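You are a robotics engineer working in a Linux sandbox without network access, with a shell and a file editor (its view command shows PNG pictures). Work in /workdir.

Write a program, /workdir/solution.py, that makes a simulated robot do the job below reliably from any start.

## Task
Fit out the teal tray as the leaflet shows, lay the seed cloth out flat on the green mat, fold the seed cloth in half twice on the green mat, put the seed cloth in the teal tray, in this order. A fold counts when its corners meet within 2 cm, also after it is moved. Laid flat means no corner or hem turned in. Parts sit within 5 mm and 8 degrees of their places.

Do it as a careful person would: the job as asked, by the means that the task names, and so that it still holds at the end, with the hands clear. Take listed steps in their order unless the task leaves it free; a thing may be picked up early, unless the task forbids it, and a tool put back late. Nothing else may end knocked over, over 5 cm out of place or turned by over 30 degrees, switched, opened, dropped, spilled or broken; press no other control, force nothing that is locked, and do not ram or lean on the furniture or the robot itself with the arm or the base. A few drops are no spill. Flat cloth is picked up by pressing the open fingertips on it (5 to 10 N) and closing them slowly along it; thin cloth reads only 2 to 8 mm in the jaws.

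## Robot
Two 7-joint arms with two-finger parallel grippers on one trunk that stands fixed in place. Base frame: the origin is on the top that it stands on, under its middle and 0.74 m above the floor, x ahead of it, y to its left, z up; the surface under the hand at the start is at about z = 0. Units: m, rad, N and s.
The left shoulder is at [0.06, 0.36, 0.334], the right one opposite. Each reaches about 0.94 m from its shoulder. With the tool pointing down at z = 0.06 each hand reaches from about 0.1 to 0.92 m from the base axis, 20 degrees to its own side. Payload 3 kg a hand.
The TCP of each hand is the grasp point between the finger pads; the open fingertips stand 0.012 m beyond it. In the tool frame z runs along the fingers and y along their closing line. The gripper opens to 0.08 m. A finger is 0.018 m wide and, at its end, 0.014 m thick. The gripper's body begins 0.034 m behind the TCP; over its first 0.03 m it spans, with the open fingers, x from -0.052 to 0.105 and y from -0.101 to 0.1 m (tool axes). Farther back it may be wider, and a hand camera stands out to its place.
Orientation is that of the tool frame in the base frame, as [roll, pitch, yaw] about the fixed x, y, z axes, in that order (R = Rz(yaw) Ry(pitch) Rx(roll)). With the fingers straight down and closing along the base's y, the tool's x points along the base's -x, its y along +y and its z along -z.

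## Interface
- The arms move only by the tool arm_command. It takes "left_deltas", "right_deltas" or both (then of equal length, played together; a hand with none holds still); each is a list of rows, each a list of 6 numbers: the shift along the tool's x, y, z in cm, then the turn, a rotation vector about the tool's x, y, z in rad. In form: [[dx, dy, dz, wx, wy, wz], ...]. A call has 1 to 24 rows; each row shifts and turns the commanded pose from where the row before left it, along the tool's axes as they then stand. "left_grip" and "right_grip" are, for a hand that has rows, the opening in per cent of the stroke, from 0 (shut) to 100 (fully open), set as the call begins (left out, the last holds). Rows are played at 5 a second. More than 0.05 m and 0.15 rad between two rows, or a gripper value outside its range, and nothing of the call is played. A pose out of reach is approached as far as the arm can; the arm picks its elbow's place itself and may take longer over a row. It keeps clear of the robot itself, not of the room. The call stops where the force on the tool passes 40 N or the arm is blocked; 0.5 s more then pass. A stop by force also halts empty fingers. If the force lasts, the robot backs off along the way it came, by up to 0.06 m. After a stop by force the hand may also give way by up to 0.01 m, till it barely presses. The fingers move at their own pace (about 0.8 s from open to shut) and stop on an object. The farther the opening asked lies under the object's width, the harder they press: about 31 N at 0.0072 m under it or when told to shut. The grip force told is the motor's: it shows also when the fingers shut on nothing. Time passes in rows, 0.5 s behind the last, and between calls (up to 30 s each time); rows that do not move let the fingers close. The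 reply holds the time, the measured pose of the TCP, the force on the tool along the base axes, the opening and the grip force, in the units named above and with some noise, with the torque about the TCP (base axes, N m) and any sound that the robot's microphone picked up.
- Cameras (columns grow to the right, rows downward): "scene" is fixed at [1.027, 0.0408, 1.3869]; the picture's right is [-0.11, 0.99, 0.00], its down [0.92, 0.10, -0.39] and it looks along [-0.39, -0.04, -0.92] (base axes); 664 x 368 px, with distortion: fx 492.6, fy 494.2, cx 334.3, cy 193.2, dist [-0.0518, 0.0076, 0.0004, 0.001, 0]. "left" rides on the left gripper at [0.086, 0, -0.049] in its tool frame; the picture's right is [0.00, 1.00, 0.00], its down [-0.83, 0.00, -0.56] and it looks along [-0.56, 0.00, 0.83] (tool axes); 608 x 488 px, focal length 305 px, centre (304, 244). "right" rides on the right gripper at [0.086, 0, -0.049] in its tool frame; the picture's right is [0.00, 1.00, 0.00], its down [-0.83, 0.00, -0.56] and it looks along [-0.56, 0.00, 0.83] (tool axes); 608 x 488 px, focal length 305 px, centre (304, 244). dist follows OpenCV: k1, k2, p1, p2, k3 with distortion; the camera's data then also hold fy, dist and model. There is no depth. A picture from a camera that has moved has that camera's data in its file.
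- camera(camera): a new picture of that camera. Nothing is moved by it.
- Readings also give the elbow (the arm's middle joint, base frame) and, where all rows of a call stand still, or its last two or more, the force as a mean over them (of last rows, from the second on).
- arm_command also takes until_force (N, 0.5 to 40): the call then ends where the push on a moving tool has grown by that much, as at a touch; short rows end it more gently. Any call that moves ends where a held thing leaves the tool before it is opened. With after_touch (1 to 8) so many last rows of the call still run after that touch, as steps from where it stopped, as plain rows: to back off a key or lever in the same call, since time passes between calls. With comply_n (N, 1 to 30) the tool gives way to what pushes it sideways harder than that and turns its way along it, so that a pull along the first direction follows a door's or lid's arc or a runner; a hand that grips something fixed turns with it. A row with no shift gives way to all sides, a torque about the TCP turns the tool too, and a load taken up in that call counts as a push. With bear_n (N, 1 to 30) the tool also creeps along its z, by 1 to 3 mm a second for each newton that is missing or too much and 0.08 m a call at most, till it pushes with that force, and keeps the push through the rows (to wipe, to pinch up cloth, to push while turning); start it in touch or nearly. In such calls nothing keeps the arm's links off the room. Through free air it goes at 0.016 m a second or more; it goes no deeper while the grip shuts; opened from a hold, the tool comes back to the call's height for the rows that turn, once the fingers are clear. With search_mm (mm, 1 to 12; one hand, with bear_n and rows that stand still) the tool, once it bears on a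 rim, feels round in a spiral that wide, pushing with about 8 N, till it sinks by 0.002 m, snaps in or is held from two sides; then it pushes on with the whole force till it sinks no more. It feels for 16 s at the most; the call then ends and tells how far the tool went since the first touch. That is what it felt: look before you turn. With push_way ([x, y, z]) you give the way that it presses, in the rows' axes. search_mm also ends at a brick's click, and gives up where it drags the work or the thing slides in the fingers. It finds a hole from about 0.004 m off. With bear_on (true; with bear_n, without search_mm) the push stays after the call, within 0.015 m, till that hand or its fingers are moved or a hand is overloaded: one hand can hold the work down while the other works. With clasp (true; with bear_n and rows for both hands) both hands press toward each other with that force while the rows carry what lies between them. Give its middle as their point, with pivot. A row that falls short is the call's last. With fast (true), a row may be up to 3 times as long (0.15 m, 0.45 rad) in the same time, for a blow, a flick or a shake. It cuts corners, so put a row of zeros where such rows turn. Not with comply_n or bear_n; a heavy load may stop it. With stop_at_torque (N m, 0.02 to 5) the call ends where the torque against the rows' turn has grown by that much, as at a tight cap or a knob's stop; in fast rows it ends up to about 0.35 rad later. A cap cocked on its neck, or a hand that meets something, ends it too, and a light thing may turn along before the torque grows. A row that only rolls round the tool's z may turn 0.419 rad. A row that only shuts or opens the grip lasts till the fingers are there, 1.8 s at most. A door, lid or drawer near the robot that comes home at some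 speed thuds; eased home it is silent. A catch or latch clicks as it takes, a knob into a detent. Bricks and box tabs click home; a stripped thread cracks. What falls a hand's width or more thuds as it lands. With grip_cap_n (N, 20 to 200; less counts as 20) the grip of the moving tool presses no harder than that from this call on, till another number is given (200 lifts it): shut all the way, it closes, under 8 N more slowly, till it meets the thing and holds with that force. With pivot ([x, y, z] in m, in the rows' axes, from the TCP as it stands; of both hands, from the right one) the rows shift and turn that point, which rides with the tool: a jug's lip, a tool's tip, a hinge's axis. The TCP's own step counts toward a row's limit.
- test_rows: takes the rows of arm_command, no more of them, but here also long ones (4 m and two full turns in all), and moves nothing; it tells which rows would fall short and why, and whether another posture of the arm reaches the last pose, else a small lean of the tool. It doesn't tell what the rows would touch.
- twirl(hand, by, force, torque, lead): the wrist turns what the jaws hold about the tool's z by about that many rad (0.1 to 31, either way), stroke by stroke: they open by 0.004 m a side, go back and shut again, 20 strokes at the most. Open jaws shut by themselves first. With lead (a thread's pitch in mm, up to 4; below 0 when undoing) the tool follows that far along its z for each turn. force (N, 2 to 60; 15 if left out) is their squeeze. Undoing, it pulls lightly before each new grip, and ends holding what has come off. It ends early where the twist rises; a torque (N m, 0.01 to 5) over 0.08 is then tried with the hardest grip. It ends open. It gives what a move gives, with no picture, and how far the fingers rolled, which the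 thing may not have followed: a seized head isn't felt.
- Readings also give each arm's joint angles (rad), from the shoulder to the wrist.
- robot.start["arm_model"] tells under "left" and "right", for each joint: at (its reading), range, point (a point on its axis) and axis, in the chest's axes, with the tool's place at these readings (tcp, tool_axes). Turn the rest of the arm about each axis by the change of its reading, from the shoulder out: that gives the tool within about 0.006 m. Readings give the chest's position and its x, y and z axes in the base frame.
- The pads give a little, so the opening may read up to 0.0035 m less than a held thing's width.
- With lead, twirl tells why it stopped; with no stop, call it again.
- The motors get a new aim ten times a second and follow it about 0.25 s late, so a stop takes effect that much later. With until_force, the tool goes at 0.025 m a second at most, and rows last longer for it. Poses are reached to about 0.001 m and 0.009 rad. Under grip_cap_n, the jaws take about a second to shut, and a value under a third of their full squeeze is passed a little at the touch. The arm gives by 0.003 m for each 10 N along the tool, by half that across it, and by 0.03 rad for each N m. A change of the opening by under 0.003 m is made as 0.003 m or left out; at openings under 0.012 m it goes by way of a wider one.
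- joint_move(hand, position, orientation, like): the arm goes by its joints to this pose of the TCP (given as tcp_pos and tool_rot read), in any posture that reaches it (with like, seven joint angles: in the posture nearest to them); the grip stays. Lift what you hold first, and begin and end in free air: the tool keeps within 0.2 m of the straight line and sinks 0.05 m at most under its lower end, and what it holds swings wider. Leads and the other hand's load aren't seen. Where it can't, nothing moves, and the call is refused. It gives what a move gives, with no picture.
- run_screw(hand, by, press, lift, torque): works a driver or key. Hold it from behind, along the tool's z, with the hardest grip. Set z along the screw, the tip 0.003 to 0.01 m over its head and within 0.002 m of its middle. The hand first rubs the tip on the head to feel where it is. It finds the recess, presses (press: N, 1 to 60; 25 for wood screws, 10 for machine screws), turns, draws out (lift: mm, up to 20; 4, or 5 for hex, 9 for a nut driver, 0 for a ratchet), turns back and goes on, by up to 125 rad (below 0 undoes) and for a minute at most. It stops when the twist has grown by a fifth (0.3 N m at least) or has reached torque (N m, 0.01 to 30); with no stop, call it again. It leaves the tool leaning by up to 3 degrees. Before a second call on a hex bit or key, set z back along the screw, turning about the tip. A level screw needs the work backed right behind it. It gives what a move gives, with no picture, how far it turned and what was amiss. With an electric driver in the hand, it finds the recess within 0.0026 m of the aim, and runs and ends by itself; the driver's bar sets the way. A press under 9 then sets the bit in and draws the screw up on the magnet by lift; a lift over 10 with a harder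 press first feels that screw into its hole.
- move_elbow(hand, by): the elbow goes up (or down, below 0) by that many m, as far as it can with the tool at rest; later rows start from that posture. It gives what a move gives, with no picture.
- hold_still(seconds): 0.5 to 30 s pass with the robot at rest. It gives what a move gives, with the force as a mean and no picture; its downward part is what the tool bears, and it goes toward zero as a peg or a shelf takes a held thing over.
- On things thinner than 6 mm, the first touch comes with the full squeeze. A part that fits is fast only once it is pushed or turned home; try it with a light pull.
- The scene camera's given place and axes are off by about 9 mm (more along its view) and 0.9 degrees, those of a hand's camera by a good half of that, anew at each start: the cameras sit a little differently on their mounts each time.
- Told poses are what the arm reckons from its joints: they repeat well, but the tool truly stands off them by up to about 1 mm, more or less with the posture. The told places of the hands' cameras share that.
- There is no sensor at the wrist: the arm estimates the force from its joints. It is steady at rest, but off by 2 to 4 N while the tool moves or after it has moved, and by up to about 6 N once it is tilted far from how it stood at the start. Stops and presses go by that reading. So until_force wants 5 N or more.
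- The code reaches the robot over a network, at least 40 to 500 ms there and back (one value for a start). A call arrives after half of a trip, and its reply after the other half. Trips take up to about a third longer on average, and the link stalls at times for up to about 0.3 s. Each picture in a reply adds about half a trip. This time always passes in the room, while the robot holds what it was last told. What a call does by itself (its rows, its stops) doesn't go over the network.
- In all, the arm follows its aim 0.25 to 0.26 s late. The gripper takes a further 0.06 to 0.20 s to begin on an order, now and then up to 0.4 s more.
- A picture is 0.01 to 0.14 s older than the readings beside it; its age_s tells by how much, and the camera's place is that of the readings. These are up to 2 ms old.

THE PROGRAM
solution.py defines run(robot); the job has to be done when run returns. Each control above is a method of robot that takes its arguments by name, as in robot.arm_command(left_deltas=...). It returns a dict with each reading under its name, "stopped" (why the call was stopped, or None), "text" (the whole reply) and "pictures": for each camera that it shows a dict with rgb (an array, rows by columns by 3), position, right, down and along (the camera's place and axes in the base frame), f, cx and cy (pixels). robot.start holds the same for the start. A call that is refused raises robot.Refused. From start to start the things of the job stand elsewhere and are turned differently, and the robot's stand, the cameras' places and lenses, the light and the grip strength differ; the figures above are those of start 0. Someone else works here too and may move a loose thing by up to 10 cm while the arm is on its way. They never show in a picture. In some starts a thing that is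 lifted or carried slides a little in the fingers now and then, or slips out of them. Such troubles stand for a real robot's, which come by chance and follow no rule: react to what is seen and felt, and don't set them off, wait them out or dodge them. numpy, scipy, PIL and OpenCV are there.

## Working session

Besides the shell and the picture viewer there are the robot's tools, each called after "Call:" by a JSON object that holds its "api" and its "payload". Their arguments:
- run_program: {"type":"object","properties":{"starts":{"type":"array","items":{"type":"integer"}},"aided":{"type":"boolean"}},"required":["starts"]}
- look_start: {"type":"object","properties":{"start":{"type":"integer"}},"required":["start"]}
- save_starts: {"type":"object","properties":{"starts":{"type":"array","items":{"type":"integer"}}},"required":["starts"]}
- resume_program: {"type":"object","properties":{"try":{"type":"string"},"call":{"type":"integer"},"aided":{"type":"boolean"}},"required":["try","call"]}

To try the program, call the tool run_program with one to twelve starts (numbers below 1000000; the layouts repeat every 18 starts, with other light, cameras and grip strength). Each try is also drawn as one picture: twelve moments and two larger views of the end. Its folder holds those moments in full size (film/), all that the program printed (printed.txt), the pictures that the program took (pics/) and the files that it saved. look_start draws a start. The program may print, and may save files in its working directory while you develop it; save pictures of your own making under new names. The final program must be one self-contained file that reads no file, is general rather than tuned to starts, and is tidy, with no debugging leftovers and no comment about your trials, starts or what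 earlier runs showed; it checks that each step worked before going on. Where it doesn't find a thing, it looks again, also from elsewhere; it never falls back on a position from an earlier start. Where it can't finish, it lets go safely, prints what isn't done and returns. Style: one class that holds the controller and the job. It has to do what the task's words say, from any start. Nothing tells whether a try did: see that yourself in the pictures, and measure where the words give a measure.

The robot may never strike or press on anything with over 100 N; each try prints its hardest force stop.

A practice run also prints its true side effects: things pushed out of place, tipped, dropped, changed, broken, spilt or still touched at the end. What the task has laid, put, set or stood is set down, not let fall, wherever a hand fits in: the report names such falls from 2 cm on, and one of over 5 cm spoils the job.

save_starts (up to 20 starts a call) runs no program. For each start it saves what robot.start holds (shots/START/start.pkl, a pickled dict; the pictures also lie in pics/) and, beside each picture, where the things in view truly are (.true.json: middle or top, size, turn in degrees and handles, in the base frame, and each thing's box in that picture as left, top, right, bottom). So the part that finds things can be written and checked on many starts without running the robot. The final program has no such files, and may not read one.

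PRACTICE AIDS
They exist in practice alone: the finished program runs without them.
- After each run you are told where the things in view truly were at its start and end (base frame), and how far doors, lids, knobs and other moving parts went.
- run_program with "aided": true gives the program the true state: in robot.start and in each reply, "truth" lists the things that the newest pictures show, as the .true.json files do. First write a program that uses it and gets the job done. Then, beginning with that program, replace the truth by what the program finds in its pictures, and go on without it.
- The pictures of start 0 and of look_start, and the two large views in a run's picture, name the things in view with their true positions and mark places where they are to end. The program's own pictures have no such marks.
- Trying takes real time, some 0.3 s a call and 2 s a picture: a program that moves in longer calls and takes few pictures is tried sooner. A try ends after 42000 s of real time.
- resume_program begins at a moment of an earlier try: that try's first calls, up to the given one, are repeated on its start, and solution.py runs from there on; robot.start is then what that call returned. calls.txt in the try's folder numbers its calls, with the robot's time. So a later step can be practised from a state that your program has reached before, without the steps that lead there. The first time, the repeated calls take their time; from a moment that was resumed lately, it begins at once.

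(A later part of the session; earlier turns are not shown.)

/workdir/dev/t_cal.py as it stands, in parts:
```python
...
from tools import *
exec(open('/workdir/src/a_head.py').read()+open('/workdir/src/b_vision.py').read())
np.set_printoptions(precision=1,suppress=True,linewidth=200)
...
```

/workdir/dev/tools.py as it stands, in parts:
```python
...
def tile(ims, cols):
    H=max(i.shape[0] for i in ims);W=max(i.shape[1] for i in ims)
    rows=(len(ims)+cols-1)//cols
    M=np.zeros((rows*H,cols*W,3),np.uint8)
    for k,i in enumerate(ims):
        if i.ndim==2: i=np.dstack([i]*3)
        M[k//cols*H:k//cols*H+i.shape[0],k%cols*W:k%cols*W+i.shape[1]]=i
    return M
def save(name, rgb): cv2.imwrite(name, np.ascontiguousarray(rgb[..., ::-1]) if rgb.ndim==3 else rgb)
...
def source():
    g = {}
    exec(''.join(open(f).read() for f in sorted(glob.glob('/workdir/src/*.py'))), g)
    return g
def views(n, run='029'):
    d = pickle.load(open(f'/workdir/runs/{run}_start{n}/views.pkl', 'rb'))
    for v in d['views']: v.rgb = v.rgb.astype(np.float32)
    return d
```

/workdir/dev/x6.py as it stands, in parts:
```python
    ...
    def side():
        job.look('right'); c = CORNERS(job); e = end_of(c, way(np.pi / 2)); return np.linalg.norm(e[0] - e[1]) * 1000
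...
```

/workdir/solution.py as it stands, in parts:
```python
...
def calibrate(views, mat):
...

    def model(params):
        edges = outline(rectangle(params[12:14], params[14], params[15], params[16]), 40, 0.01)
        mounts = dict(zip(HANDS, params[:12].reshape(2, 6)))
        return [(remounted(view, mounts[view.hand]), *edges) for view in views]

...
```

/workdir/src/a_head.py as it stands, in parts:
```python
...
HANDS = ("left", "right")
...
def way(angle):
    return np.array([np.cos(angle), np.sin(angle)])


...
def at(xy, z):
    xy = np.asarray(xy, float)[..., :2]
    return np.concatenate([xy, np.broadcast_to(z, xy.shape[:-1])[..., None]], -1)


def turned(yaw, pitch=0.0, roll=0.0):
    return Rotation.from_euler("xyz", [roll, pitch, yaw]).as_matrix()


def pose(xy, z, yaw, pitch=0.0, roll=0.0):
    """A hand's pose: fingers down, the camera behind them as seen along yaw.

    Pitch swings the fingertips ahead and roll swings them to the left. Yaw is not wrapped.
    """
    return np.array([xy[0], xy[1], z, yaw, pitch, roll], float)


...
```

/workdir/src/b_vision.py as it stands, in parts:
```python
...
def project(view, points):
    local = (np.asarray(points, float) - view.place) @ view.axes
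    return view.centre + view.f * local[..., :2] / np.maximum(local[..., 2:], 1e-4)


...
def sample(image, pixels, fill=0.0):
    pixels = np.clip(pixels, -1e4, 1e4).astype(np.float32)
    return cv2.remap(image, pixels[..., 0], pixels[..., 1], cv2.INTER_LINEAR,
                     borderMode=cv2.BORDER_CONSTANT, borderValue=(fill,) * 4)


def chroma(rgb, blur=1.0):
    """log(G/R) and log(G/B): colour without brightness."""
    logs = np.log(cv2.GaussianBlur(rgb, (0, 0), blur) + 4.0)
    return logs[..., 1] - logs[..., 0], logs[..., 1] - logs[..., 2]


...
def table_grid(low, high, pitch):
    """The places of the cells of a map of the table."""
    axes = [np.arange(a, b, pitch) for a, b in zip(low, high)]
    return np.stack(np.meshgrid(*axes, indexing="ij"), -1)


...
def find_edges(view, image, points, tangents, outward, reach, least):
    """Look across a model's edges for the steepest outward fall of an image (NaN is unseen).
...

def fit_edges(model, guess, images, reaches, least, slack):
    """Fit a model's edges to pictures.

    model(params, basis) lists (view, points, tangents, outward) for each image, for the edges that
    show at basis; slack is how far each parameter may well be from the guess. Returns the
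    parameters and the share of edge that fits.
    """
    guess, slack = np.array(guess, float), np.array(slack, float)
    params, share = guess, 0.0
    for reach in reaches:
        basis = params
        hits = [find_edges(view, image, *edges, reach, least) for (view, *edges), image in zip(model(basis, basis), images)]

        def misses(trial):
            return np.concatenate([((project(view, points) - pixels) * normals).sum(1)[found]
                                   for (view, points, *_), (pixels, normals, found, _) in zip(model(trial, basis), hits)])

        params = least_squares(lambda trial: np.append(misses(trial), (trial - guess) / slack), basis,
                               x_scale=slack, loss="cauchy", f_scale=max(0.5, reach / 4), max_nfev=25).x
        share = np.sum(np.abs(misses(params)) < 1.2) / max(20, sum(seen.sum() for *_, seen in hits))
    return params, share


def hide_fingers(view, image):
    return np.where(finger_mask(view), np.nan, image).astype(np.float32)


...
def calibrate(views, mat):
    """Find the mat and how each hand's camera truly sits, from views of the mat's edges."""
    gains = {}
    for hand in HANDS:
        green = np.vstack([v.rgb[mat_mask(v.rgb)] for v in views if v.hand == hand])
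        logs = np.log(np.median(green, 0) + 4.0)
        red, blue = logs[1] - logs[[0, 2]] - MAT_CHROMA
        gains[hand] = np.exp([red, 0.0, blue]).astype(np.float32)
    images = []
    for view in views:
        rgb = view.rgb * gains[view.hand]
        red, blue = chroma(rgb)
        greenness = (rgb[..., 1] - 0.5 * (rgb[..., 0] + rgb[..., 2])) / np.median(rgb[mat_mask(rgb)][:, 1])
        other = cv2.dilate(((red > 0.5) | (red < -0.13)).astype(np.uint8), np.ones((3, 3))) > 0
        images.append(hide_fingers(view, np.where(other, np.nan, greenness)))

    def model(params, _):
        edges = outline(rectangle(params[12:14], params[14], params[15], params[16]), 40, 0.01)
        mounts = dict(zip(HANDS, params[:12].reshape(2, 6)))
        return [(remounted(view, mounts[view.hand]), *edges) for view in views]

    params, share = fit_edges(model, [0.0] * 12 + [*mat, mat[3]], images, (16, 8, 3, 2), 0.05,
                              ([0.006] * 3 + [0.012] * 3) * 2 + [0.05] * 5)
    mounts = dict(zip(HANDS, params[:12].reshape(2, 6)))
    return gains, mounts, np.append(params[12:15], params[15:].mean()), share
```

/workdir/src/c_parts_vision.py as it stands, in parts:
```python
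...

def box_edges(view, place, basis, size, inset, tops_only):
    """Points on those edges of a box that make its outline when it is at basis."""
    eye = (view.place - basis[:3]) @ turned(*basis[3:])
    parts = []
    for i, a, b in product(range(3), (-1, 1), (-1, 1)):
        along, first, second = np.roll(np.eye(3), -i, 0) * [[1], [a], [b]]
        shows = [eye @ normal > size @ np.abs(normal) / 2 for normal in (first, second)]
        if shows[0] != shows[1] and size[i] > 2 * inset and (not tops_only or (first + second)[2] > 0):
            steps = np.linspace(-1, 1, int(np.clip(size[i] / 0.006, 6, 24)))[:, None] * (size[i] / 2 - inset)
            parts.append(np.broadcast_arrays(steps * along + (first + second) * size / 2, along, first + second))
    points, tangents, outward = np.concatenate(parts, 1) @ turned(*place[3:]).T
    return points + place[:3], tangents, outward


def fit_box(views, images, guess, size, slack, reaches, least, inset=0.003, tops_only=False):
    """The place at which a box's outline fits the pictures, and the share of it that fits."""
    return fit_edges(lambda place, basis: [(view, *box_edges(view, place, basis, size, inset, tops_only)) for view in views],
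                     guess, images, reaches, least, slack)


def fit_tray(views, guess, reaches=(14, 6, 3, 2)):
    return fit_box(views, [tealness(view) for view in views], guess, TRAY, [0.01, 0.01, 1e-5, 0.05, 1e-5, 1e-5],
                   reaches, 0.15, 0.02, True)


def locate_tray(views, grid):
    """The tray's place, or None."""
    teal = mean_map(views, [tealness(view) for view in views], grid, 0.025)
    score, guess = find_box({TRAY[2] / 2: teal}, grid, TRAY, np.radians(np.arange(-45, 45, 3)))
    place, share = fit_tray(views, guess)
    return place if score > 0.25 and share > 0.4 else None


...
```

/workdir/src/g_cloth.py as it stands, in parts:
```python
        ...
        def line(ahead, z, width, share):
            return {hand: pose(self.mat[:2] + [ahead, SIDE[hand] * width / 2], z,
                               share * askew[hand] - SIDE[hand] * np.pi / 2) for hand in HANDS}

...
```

```bash
cd /workdir; python3 - <<'P'
import sys; sys.path.insert(0,'dev')
from tools import *
g=source(); globals().update({k:v for k,v in g.items() if not k.startswith('__')})
rows=[]
for n,k,z in ((7,6,0.004),(7,6,0.012),(7,8,0.004),(7,8,0.012),(7,6,0.032)):
    d=views(n); V=d['views']; m=d['mat']
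    grid=table_grid((0.2,m[1]-0.64),(0.78,m[1]+0.56),0.004)
    p=locate_tray([V[0],V[4]],grid)
    G=table_grid((-0.14,-0.125),(-0.07,0.125),0.00015)
    W=at(p[:2]+G@turned(p[3])[:2,:2].T,z)
    im=np.clip(sample(V[k].rgb,project(V[k],W))*1.2,0,255).astype(np.uint8)
    im=np.ascontiguousarray(im[:400] if z>0.03 else im[130:400])
    for y in range(-120,121,5): 
        u=int(round((y/1000+0.125)/0.00015)); cv2.line(im,(u,0),(u,12 if y%25 else 300),(255,0,0),1)
        if y%25==0: cv2.putText(im,str(y),(u+2,25),0,0.5,(255,0,0),1)
    for x in range(-135,-75,5):
        v=int(round((x/1000+0.14)/0.00015))-(0 if z>0.03 else 130); cv2.line(im,(0,v),(20,v),(255,0,0),1); cv2.putText(im,str(x),(22,v),0,0.4,(255,0,0),1)
    rows.append(im); print((V[k].place-p[:3])@turned(p[3]))
save('v/a.png',np.vstack(rows))
P
```

```text
[-0.14200372 -0.01233307  0.14273093]
[-0.14200372 -0.01233307  0.14273093]
[-0.09710391  0.08354258  0.12389367]
[-0.09710391  0.08354258  0.12389367]
[-0.14200372 -0.01233307  0.14273093]
```

View /workdir/v/a.png

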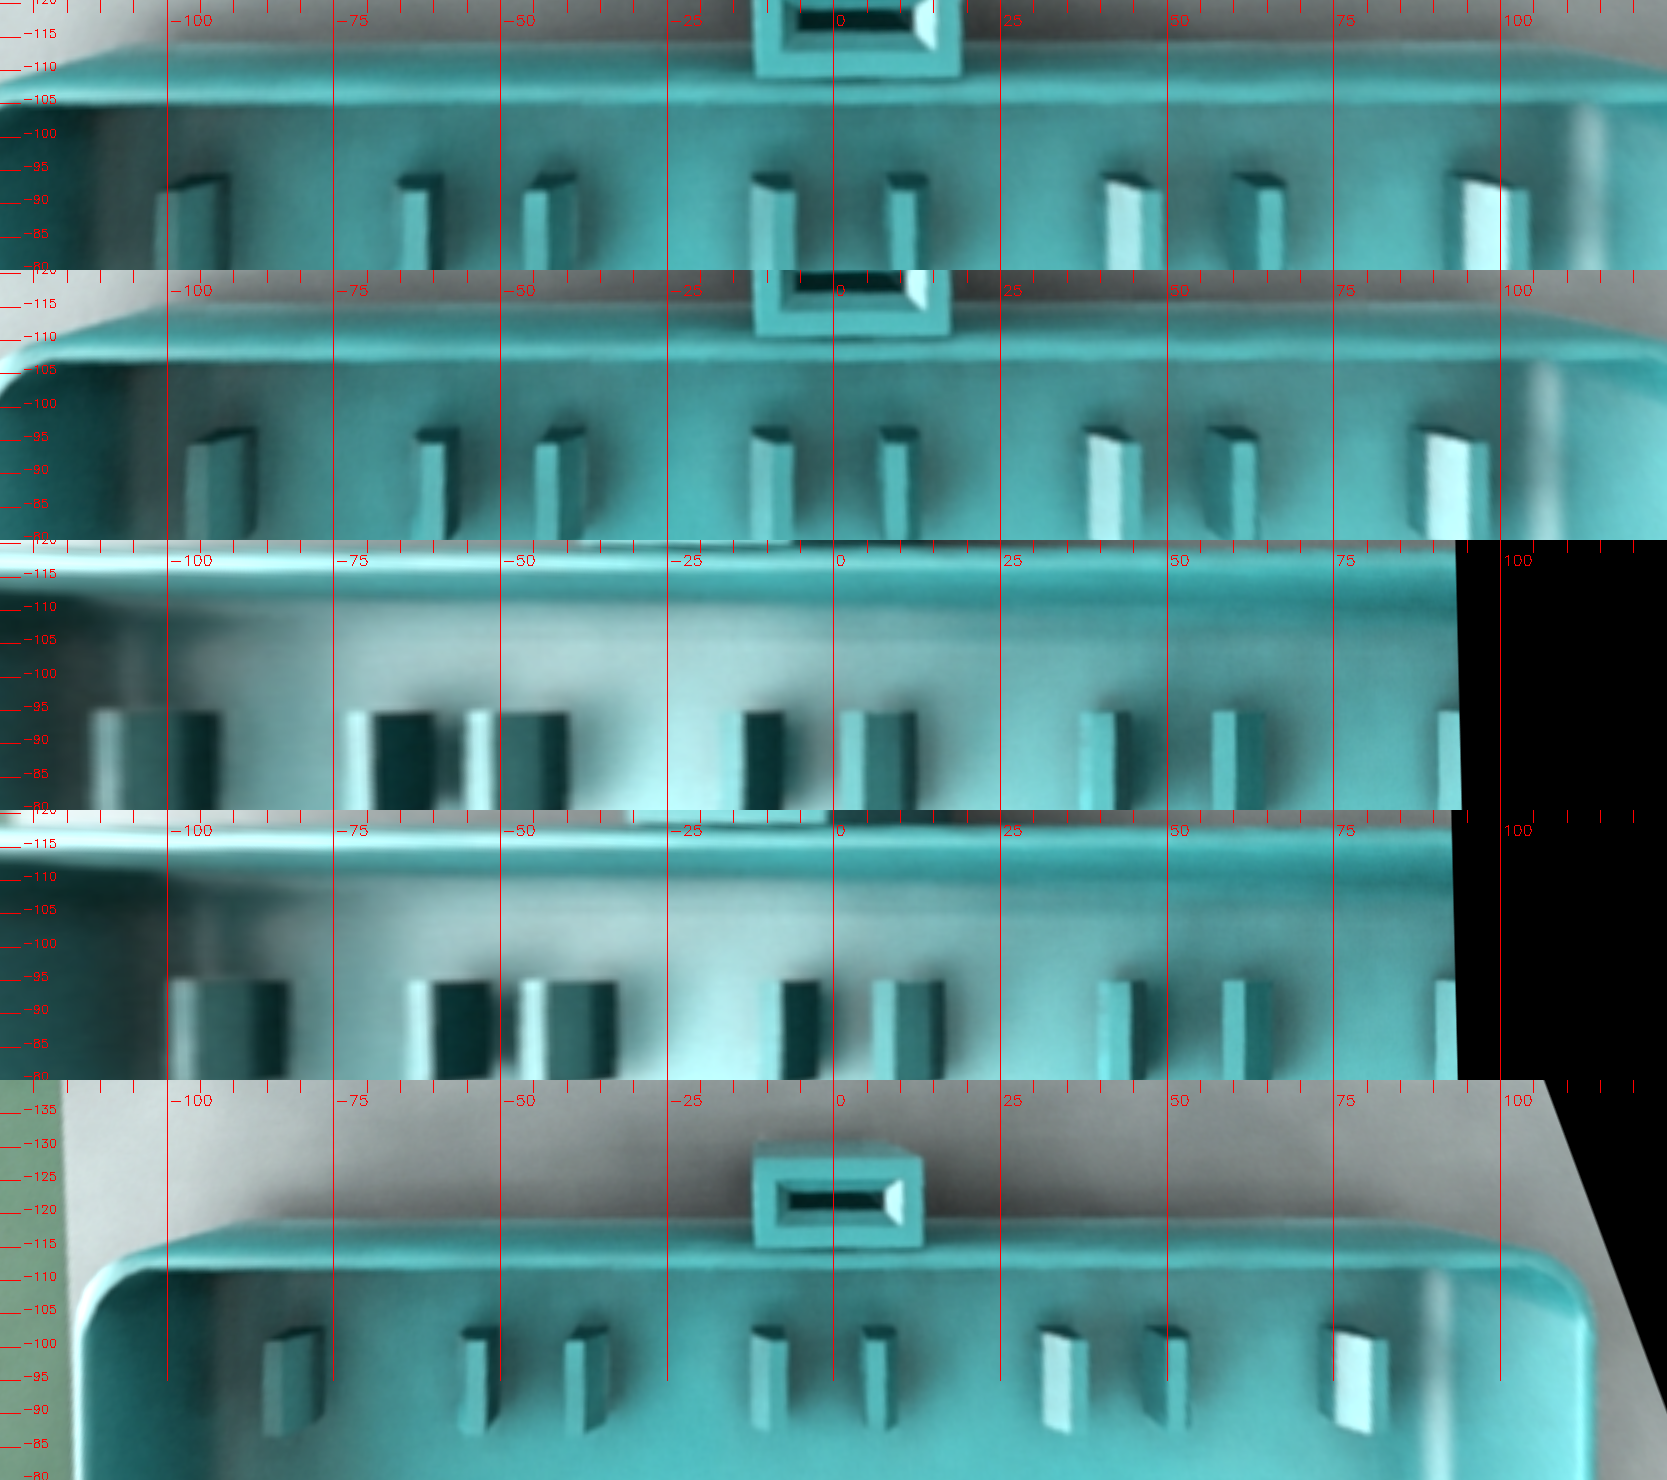

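```bash
cd /workdir; cat > dev/t_size.py <<'P'
import sys,time; sys.path.insert(0,'/workdir/dev')
from tools import *
g=source(); globals().update({k:v for k,v in g.items() if not k.startswith('__')})
def lin_t(v):
    s=cv2.GaussianBlur(v.rgb,(0,0),0.7); x=(s[...,1]+s[...,2])/2-s[...,0]
    r,b=chroma(v.rgb); return hide_fingers(v,x/np.median(x[r-b>0.45]))
def lin_y(v):
    s=cv2.GaussianBlur(v.rgb,(0,0),0.7); x=s[...,1]-s[...,2]
    r,b=chroma(v.rgb); return hide_fingers(v,0.4*x/np.median(x[(b>0.45)&(r<0)]))
for name,f in (('chroma',tealness),('lin',lin_t)):
  print(name)
  for n in (0,1,3,4,5,6,7,8,9,10,12,17):
    d=views(n); m=d['mat']; V=[d['views'][k] for k in (0,2,4,6,8)]
    tt=[t for t in d['truth'] if t['name']=='teal tray' and 'top' in t][0]
    p0=np.array([*tt['top'][:2],np.radians(tt['yaw']-90),0.23,0.032])
    def model(p,b):
        return [(v,*box_edges(v,pose(p,p[4]/2,p[2]),pose(b,b[4]/2,b[2]),np.array([p[3],p[3],p[4]]),0.02,True)) for v in V]
    p,share=fit_edges(model,p0,[f(v) for v in V],(5,3,2),0.15,[0.01,0.01,0.05,0.01,0.01])
    out=[]
    for v in V:
        q,s=fit_box([v],[f(v)],pose(p,0.0157,p[2]),np.array([.2283,.2283,.0314]),[0.01,0.01,1e-5,0.05,1e-5,1e-5],(5,3,2),0.15,0.02,True)
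        out.append(np.round((q-p0[[0,1,2,2,2,2]])[:2]*1000,1).tolist())
    print(n,np.round((p-p0)*[1000,1000,57,1000,1000],1),'%.2f'%share,out)
P
python3 dev/t_size.py
```

```text
chromaTraceback (most recent call last):
  File "/workdir/dev/t_size.py", line 18, in <module>
    p,share=fit_edges(model,p0,[f(v) for v in V],(5,3,2),0.15,[0.01,0.01,0.05,0.01,0.01])
            ~~~~~~~~~^^^^^^^^^^^^^^^^^^^^^^^^^^^^^^^^^^^^^^^^^^^^^^^^^^^^^^^^^^^^^^^^^^^^
  File "<string>", line 235, in fit_edges
    return func(*args, **kwargs)
    result = trf(vector_fun.fun, vector_fun.jac, x0, f0, J0, lb, ub, ftol, xtol,
                 gtol, max_nfev, x_scale, loss_function, tr_solver,
                 tr_options.copy(), verbose, callback=callback_wrapped)
    return trf_no_bounds(
        fun, jac, x0, f0, J0, ftol, xtol, gtol, max_nfev, x_scale,
        loss_function, tr_solver, tr_options, verbose, callback=callback)
    f_new = fun(x_new)
    self._update_fun()
    ~~~~~~~~~~~~~~~~^^
    self.f = self.fun_wrapped(xp_copy(self.x))
             ~~~~~~~~~~~~~~~~^^^^^^^^^^^^^^^^^
    return np.atleast_1d(self.fun(x))
                         ~~~~~~~~^^^
    return self.f(x, *self.args, **self.kwargs)
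           ~~~~~~^^^^^^^^^^^^^^^^^^^^^^^^^^^^^^
  File "<string>", line 235, in <lambda>
  File "<string>", line 232, in misses
ValueError: operands could not be broadcast together with shapes (72,2) (96,2) 
```

```bash
cd /workdir; python3 - <<'P'
s=open('src/b_vision.py').read()
old=s[s.index('def fit_edges('):s.index('def hide_fingers')]
new='''def fit_edges(model, params, guess, slack, images, reach, least):
    """One round of fitting a model's edges to pictures, looking so many pixels to either side.

    model(params) lists (view, points, tangents, outward) for each image; slack is how far each
    parameter may well be from the guess. Returns the parameters and the share of edge that fits.
    """
    hits = [find_edges(view, image, *edges, reach, least) for (view, *edges), image in zip(model(params), images)]

    def misses(trial):
        return np.concatenate([((project(view, points) - pixels) * normals).sum(1)[found]
                               for (view, points, *_), (pixels, normals, found, _) in zip(model(trial), hits)])

    params = least_squares(lambda trial: np.append(misses(trial), (trial - guess) / slack), params,
                           x_scale=slack, loss="cauchy", f_scale=max(0.5, reach / 4), max_nfev=25).x
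    return params, np.sum(np.abs(misses(params)) < 1.2) / max(20, sum(seen.sum() for *_, seen in hits))


'''
s=s.replace(old,new)
s=s.replace("def model(params, _):","def model(params):")
old=s[s.index('    params, share = fit_edges(model, [0.0] * 12'):s.index('    mounts = dict(zip(HANDS, params[:12].reshape(2, 6)))\n    return gains')]
s=s.replace(old,'''    params = guess = np.array([0.0] * 12 + [*mat, mat[3]])
    for reach in (16, 8, 3, 2):
        params, share = fit_edges(model, params, guess, ([0.006] * 3 + [0.012] * 3) * 2 + [0.05] * 5, images, reach, 0.05)
''')
open('src/b_vision.py','w').write(s)
s=open('src/c_parts_vision.py').read()
old=s[s.index('def box_edges('):s.index('def fit_tray(')]
new='''def box_edges(eye, size, inset, tops_only):
    """Points, tangents and outward ways along the edges that make a box's outline, in its own axes."""
    parts = [np.zeros((3, 0, 3))]
    for i, a, b in product(range(3), (-1, 1), (-1, 1)):
        along, first, second = np.roll(np.eye(3), -i, 0) * [[1], [a], [b]]
        shows = [eye @ normal > size @ np.abs(normal) / 2 for normal in (first, second)]
        if shows[0] != shows[1] and size[i] > 2 * inset and (not tops_only or (first + second)[2] > 0):
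            steps = np.linspace(-1, 1, int(np.clip(size[i] / 0.006, 6, 24)))[:, None] * (size[i] / 2 - inset)
            parts.append(np.broadcast_arrays(steps * along + (first + second) * size / 2, along, first + second))
    return np.concatenate(parts, 1)


def fit_box(views, images, guess, size, slack, reaches, least, inset=0.003, tops_only=False):
    """The place at which a box's outline fits the pictures, and the share of it that fits."""
    place = guess = np.array(guess, float)
    for reach in reaches:
        edges = [box_edges((view.place - place[:3]) @ turned(*place[3:]), size, inset, tops_only) for view in views]

        def model(trial):
            axes = turned(*trial[3:]).T
            return [(view, points @ axes + trial[:3], *(ways @ axes)) for view, (points, *ways) in zip(views, edges)]

        place, share = fit_edges(model, place, guess, slack, images, reach, least)
    return place, share


'''
s=s.replace(old,new)
open('src/c_parts_vision.py','w').write(s)
s=open('dev/t_size.py').read()
old=s[s.index('    def model(p,b):'):s.index('    out=[]')]
s=s.replace(old,'''    S=np.array([.23,.23,.032]); E=[box_edges((v.place-[*p0[:2],0.016])@turned(p0[2]),S,0.02,True) for v in V]
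    def model(p):
        A=turned(p[2]).T
        return [(v,(e[0]*[p[3],p[3],p[4]]/S)@A+[p[0],p[1],p[4]/2],e[1]@A,e[2]@A) for v,e in zip(V,E)]
    p=p0; I=[f(v) for v in V]
    for r in (5,3,2): p,share=fit_edges(model,p,p0,[0.01,0.01,0.05,0.01,0.01],I,r,0.15)
''')
open('dev/t_size.py','w').write(s)
P
python3 dev/t_size.py
```

```text
chroma
0 [-0.2  0.3 -0.5 -2.1 -1.3] 0.88 [[0.4, 0.1], [-0.9, 1.3], [0.0, -0.1], [-0.1, -0.6], [-0.1, 2.2]]
1 [-0.5 -0.8  0.6 -2.7 -0.9] 0.94 [[0.1, -1.5], [-1.0, 0.2], [-0.1, -0.4], [-0.5, -1.0], [-0.3, 1.3]]
3 [-0.3  1.3 -0.3 -0.6 -1.9] 0.96 [[0.6, 1.2], [-0.4, 2.2], [-0.9, 1.3], [-0.4, 1.2], [0.0, 3.3]]
4 [-0.2  0.9 -0.3 -0.3 -1.3] 0.91 [[-0.4, 0.1], [-0.1, 1.7], [-0.9, 1.3], [-0.3, 1.5], [0.9, 2.8]]
5 [-0.4  0.5 -0.1 -1.2 -0.5] 0.94 [[-0.4, 0.4], [-0.5, 0.4], [-1.0, 0.6], [-0.5, 0.4], [-0.4, 0.4]]
6 [ 0.1 -0.2 -0.  -1.6 -1.2] 0.96 [[0.5, -0.6], [-0.1, 1.3], [0.8, 0.2], [0.1, -0.5], [0.1, 0.2]]
7 [-0.   0.3 -0.2 -1.  -0.9] 0.93 [[-0.2, 0.2], [0.1, 0.2], [-0.3, 0.5], [-0.0, 0.3], [-0.3, -0.0]]
8 [-0.5  0.8  0.2 -0.7 -1.2] 0.94 [[-0.8, 0.7], [-0.2, 1.7], [-1.0, 1.1], [-0.5, 1.2], [-0.4, 2.0]]
9 [-0.6  0.3  0.2  0.6 -1.2] 0.86 [[-0.5, 0.2], [-0.0, -0.1], [-1.7, 0.5], [-0.7, 1.7], [1.1, 1.5]]
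10 [-0.3  0.3 -0.2 -1.  -0.7] 0.94 [[-0.3, 0.1], [-0.2, 0.2], [-0.7, 0.5], [-0.3, 1.3], [-0.3, -0.0]]
12 [-0.2  0.8 -0.3 -0.6 -1. ] 0.96 [[0.0, 1.1], [-0.4, 1.0], [-0.6, 0.6], [-0.1, 1.2], [-0.1, 0.9]]
17 [-0.9 -0.2  0.3 -1.  -0.9] 0.88 [[-1.0, -0.1], [-0.6, -0.2], [-1.2, -0.0], [-0.8, 1.0], [-1.1, 0.2]]
lin
0 [ 0.3 -0.7 -0.4 -1.2 -1.2] 0.93 [[0.1, -0.8], [0.3, 0.3], [0.4, -0.6], [0.3, -1.0], [-0.2, 1.4]]
1 [-0.4 -1.6  0.6 -2.7 -0.2] 0.94 [[-0.3, -1.9], [-0.4, -1.6], [0.1, -1.6], [-0.2, 0.2], [-0.2, 0.4]]
3 [-0.2  0.7 -0.2 -0.5 -1.1] 0.98 [[-0.2, 0.9], [-0.6, 0.4], [-0.2, 0.2], [-0.4, -0.0], [-0.1, 1.0]]
4 [ 0.1  0.  -0.3 -0.2 -0.8] 0.94 [[-1.0, -0.0], [0.7, 0.2], [-0.8, 0.5], [0.0, 0.6], [-0.6, -0.4]]
5 [-0.3 -0.3 -0.1 -1.2  0.3] 0.96 [[-1.1, -0.1], [-0.0, -1.7], [-0.9, -0.7], [-0.4, -1.2], [-0.5, -1.8]]
6 [ 0.3 -1.   0.1 -1.8 -0.1] 0.96 [[-0.1, -1.3], [0.3, -0.5], [1.4, -0.6], [0.3, -0.8], [0.3, -1.7]]
7 [ 0.3 -0.6 -0.2 -0.7 -0.4] 0.94 [[-0.5, -0.3], [0.5, -2.0], [-0.2, -0.8], [0.3, 0.3], [-0.3, -1.5]]
8 [-0.3 -0.   0.2 -0.6 -0.5] 0.94 [[-1.1, 0.4], [0.2, -0.0], [-0.9, -0.0], [-0.2, 0.4], [-0.2, 0.2]]
9 [-0.5 -0.5  0.3  0.6 -0.6] 0.83 [[-1.5, 0.7], [0.7, -1.4], [-1.7, 0.1], [-0.6, 1.4], [-0.3, -0.8]]
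10 [-0.  -0.5 -0.1 -0.6 -0.4] 0.95 [[-0.9, -0.3], [0.4, -0.9], [-0.6, -0.8], [-0.0, -0.6], [-0.0, -1.6]]
12 [-0.1  0.4 -0.3 -0.6 -0.3] 0.97 [[-0.6, 1.2], [-0.7, -0.1], [-0.6, -0.2], [-0.2, -0.2], [-0.3, -0.7]]
17 [-0.6 -1.1  0.3 -0.5 -0.3] 0.93 [[-1.5, -0.4], [-0.1, -2.4], [-1.1, -1.6], [-0.6, -0.5], [-1.2, -2.7]]
```

```bash
cd /workdir; python3 - <<'P'
import sys; sys.path.insert(0,'dev')
from tools import *
g=source(); globals().update({k:v for k,v in g.items() if not k.startswith('__')})
rows=[]
for n,k in ((4,9),(4,1),(7,9),(7,1),(10,9),(10,1)):
    d=views(n); V=d['views']
    t=[t for t in d['truth'] if 'label' in t['name']][0]; print(t)
    G=table_grid((-0.1,-0.04),(0.0,0.04),0.00015)
    W=at(np.array(t['centre'][:2])+G[...,1:]*way(np.radians(t['yaw'])),-G[...,0])
    im=np.clip(sample(V[k].rgb,project(V[k],W)),0,255).astype(np.uint8)
    for y in range(-35,40,5):
        u=int(round((y/1000+0.04)/0.00015)); cv2.line(im,(u,0),(u,12 if y else 700),(255,0,0),1)
    for z in range(0,100,10):
        v=int(round((0.1-z/1000)/0.00015)); cv2.line(im,(0,v),(80,v),(255,0,0),1); cv2.putText(im,str(z),(22,v),0,0.4,(255,0,0),1)
    rows.append(im)
save('v/a.png',cv2.resize(tile(rows,3),None,fx=.8,fy=.8))
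P
```

```text
{'name': 'white seed label', 'centre': [0.391, -0.23, 0.049], 'size': [0.056, 0.002, 0.082], 'yaw': 90.0, 'tilt': 2, 'foot_top_z': [0.008, 0.09]}
{'name': 'white seed label', 'centre': [0.391, -0.23, 0.049], 'size': [0.056, 0.002, 0.082], 'yaw': 90.0, 'tilt': 2, 'foot_top_z': [0.008, 0.09]}
{'name': 'white seed label', 'centre': [0.381, -0.374, 0.049], 'size': [0.056, 0.002, 0.082], 'yaw': 89.0, 'tilt': 2, 'foot_top_z': [0.008, 0.09]}
{'name': 'white seed label', 'centre': [0.381, -0.374, 0.049], 'size': [0.056, 0.002, 0.082], 'yaw': 89.0, 'tilt': 2, 'foot_top_z': [0.008, 0.09]}
{'name': 'white seed label', 'centre': [0.391, -0.23, 0.049], 'size': [0.056, 0.002, 0.082], 'yaw': 90.0, 'tilt': 2, 'foot_top_z': [0.008, 0.09]}
{'name': 'white seed label', 'centre': [0.391, -0.23, 0.049], 'size': [0.056, 0.002, 0.082], 'yaw': 90.0, 'tilt': 2, 'foot_top_z': [0.008, 0.09]}
```

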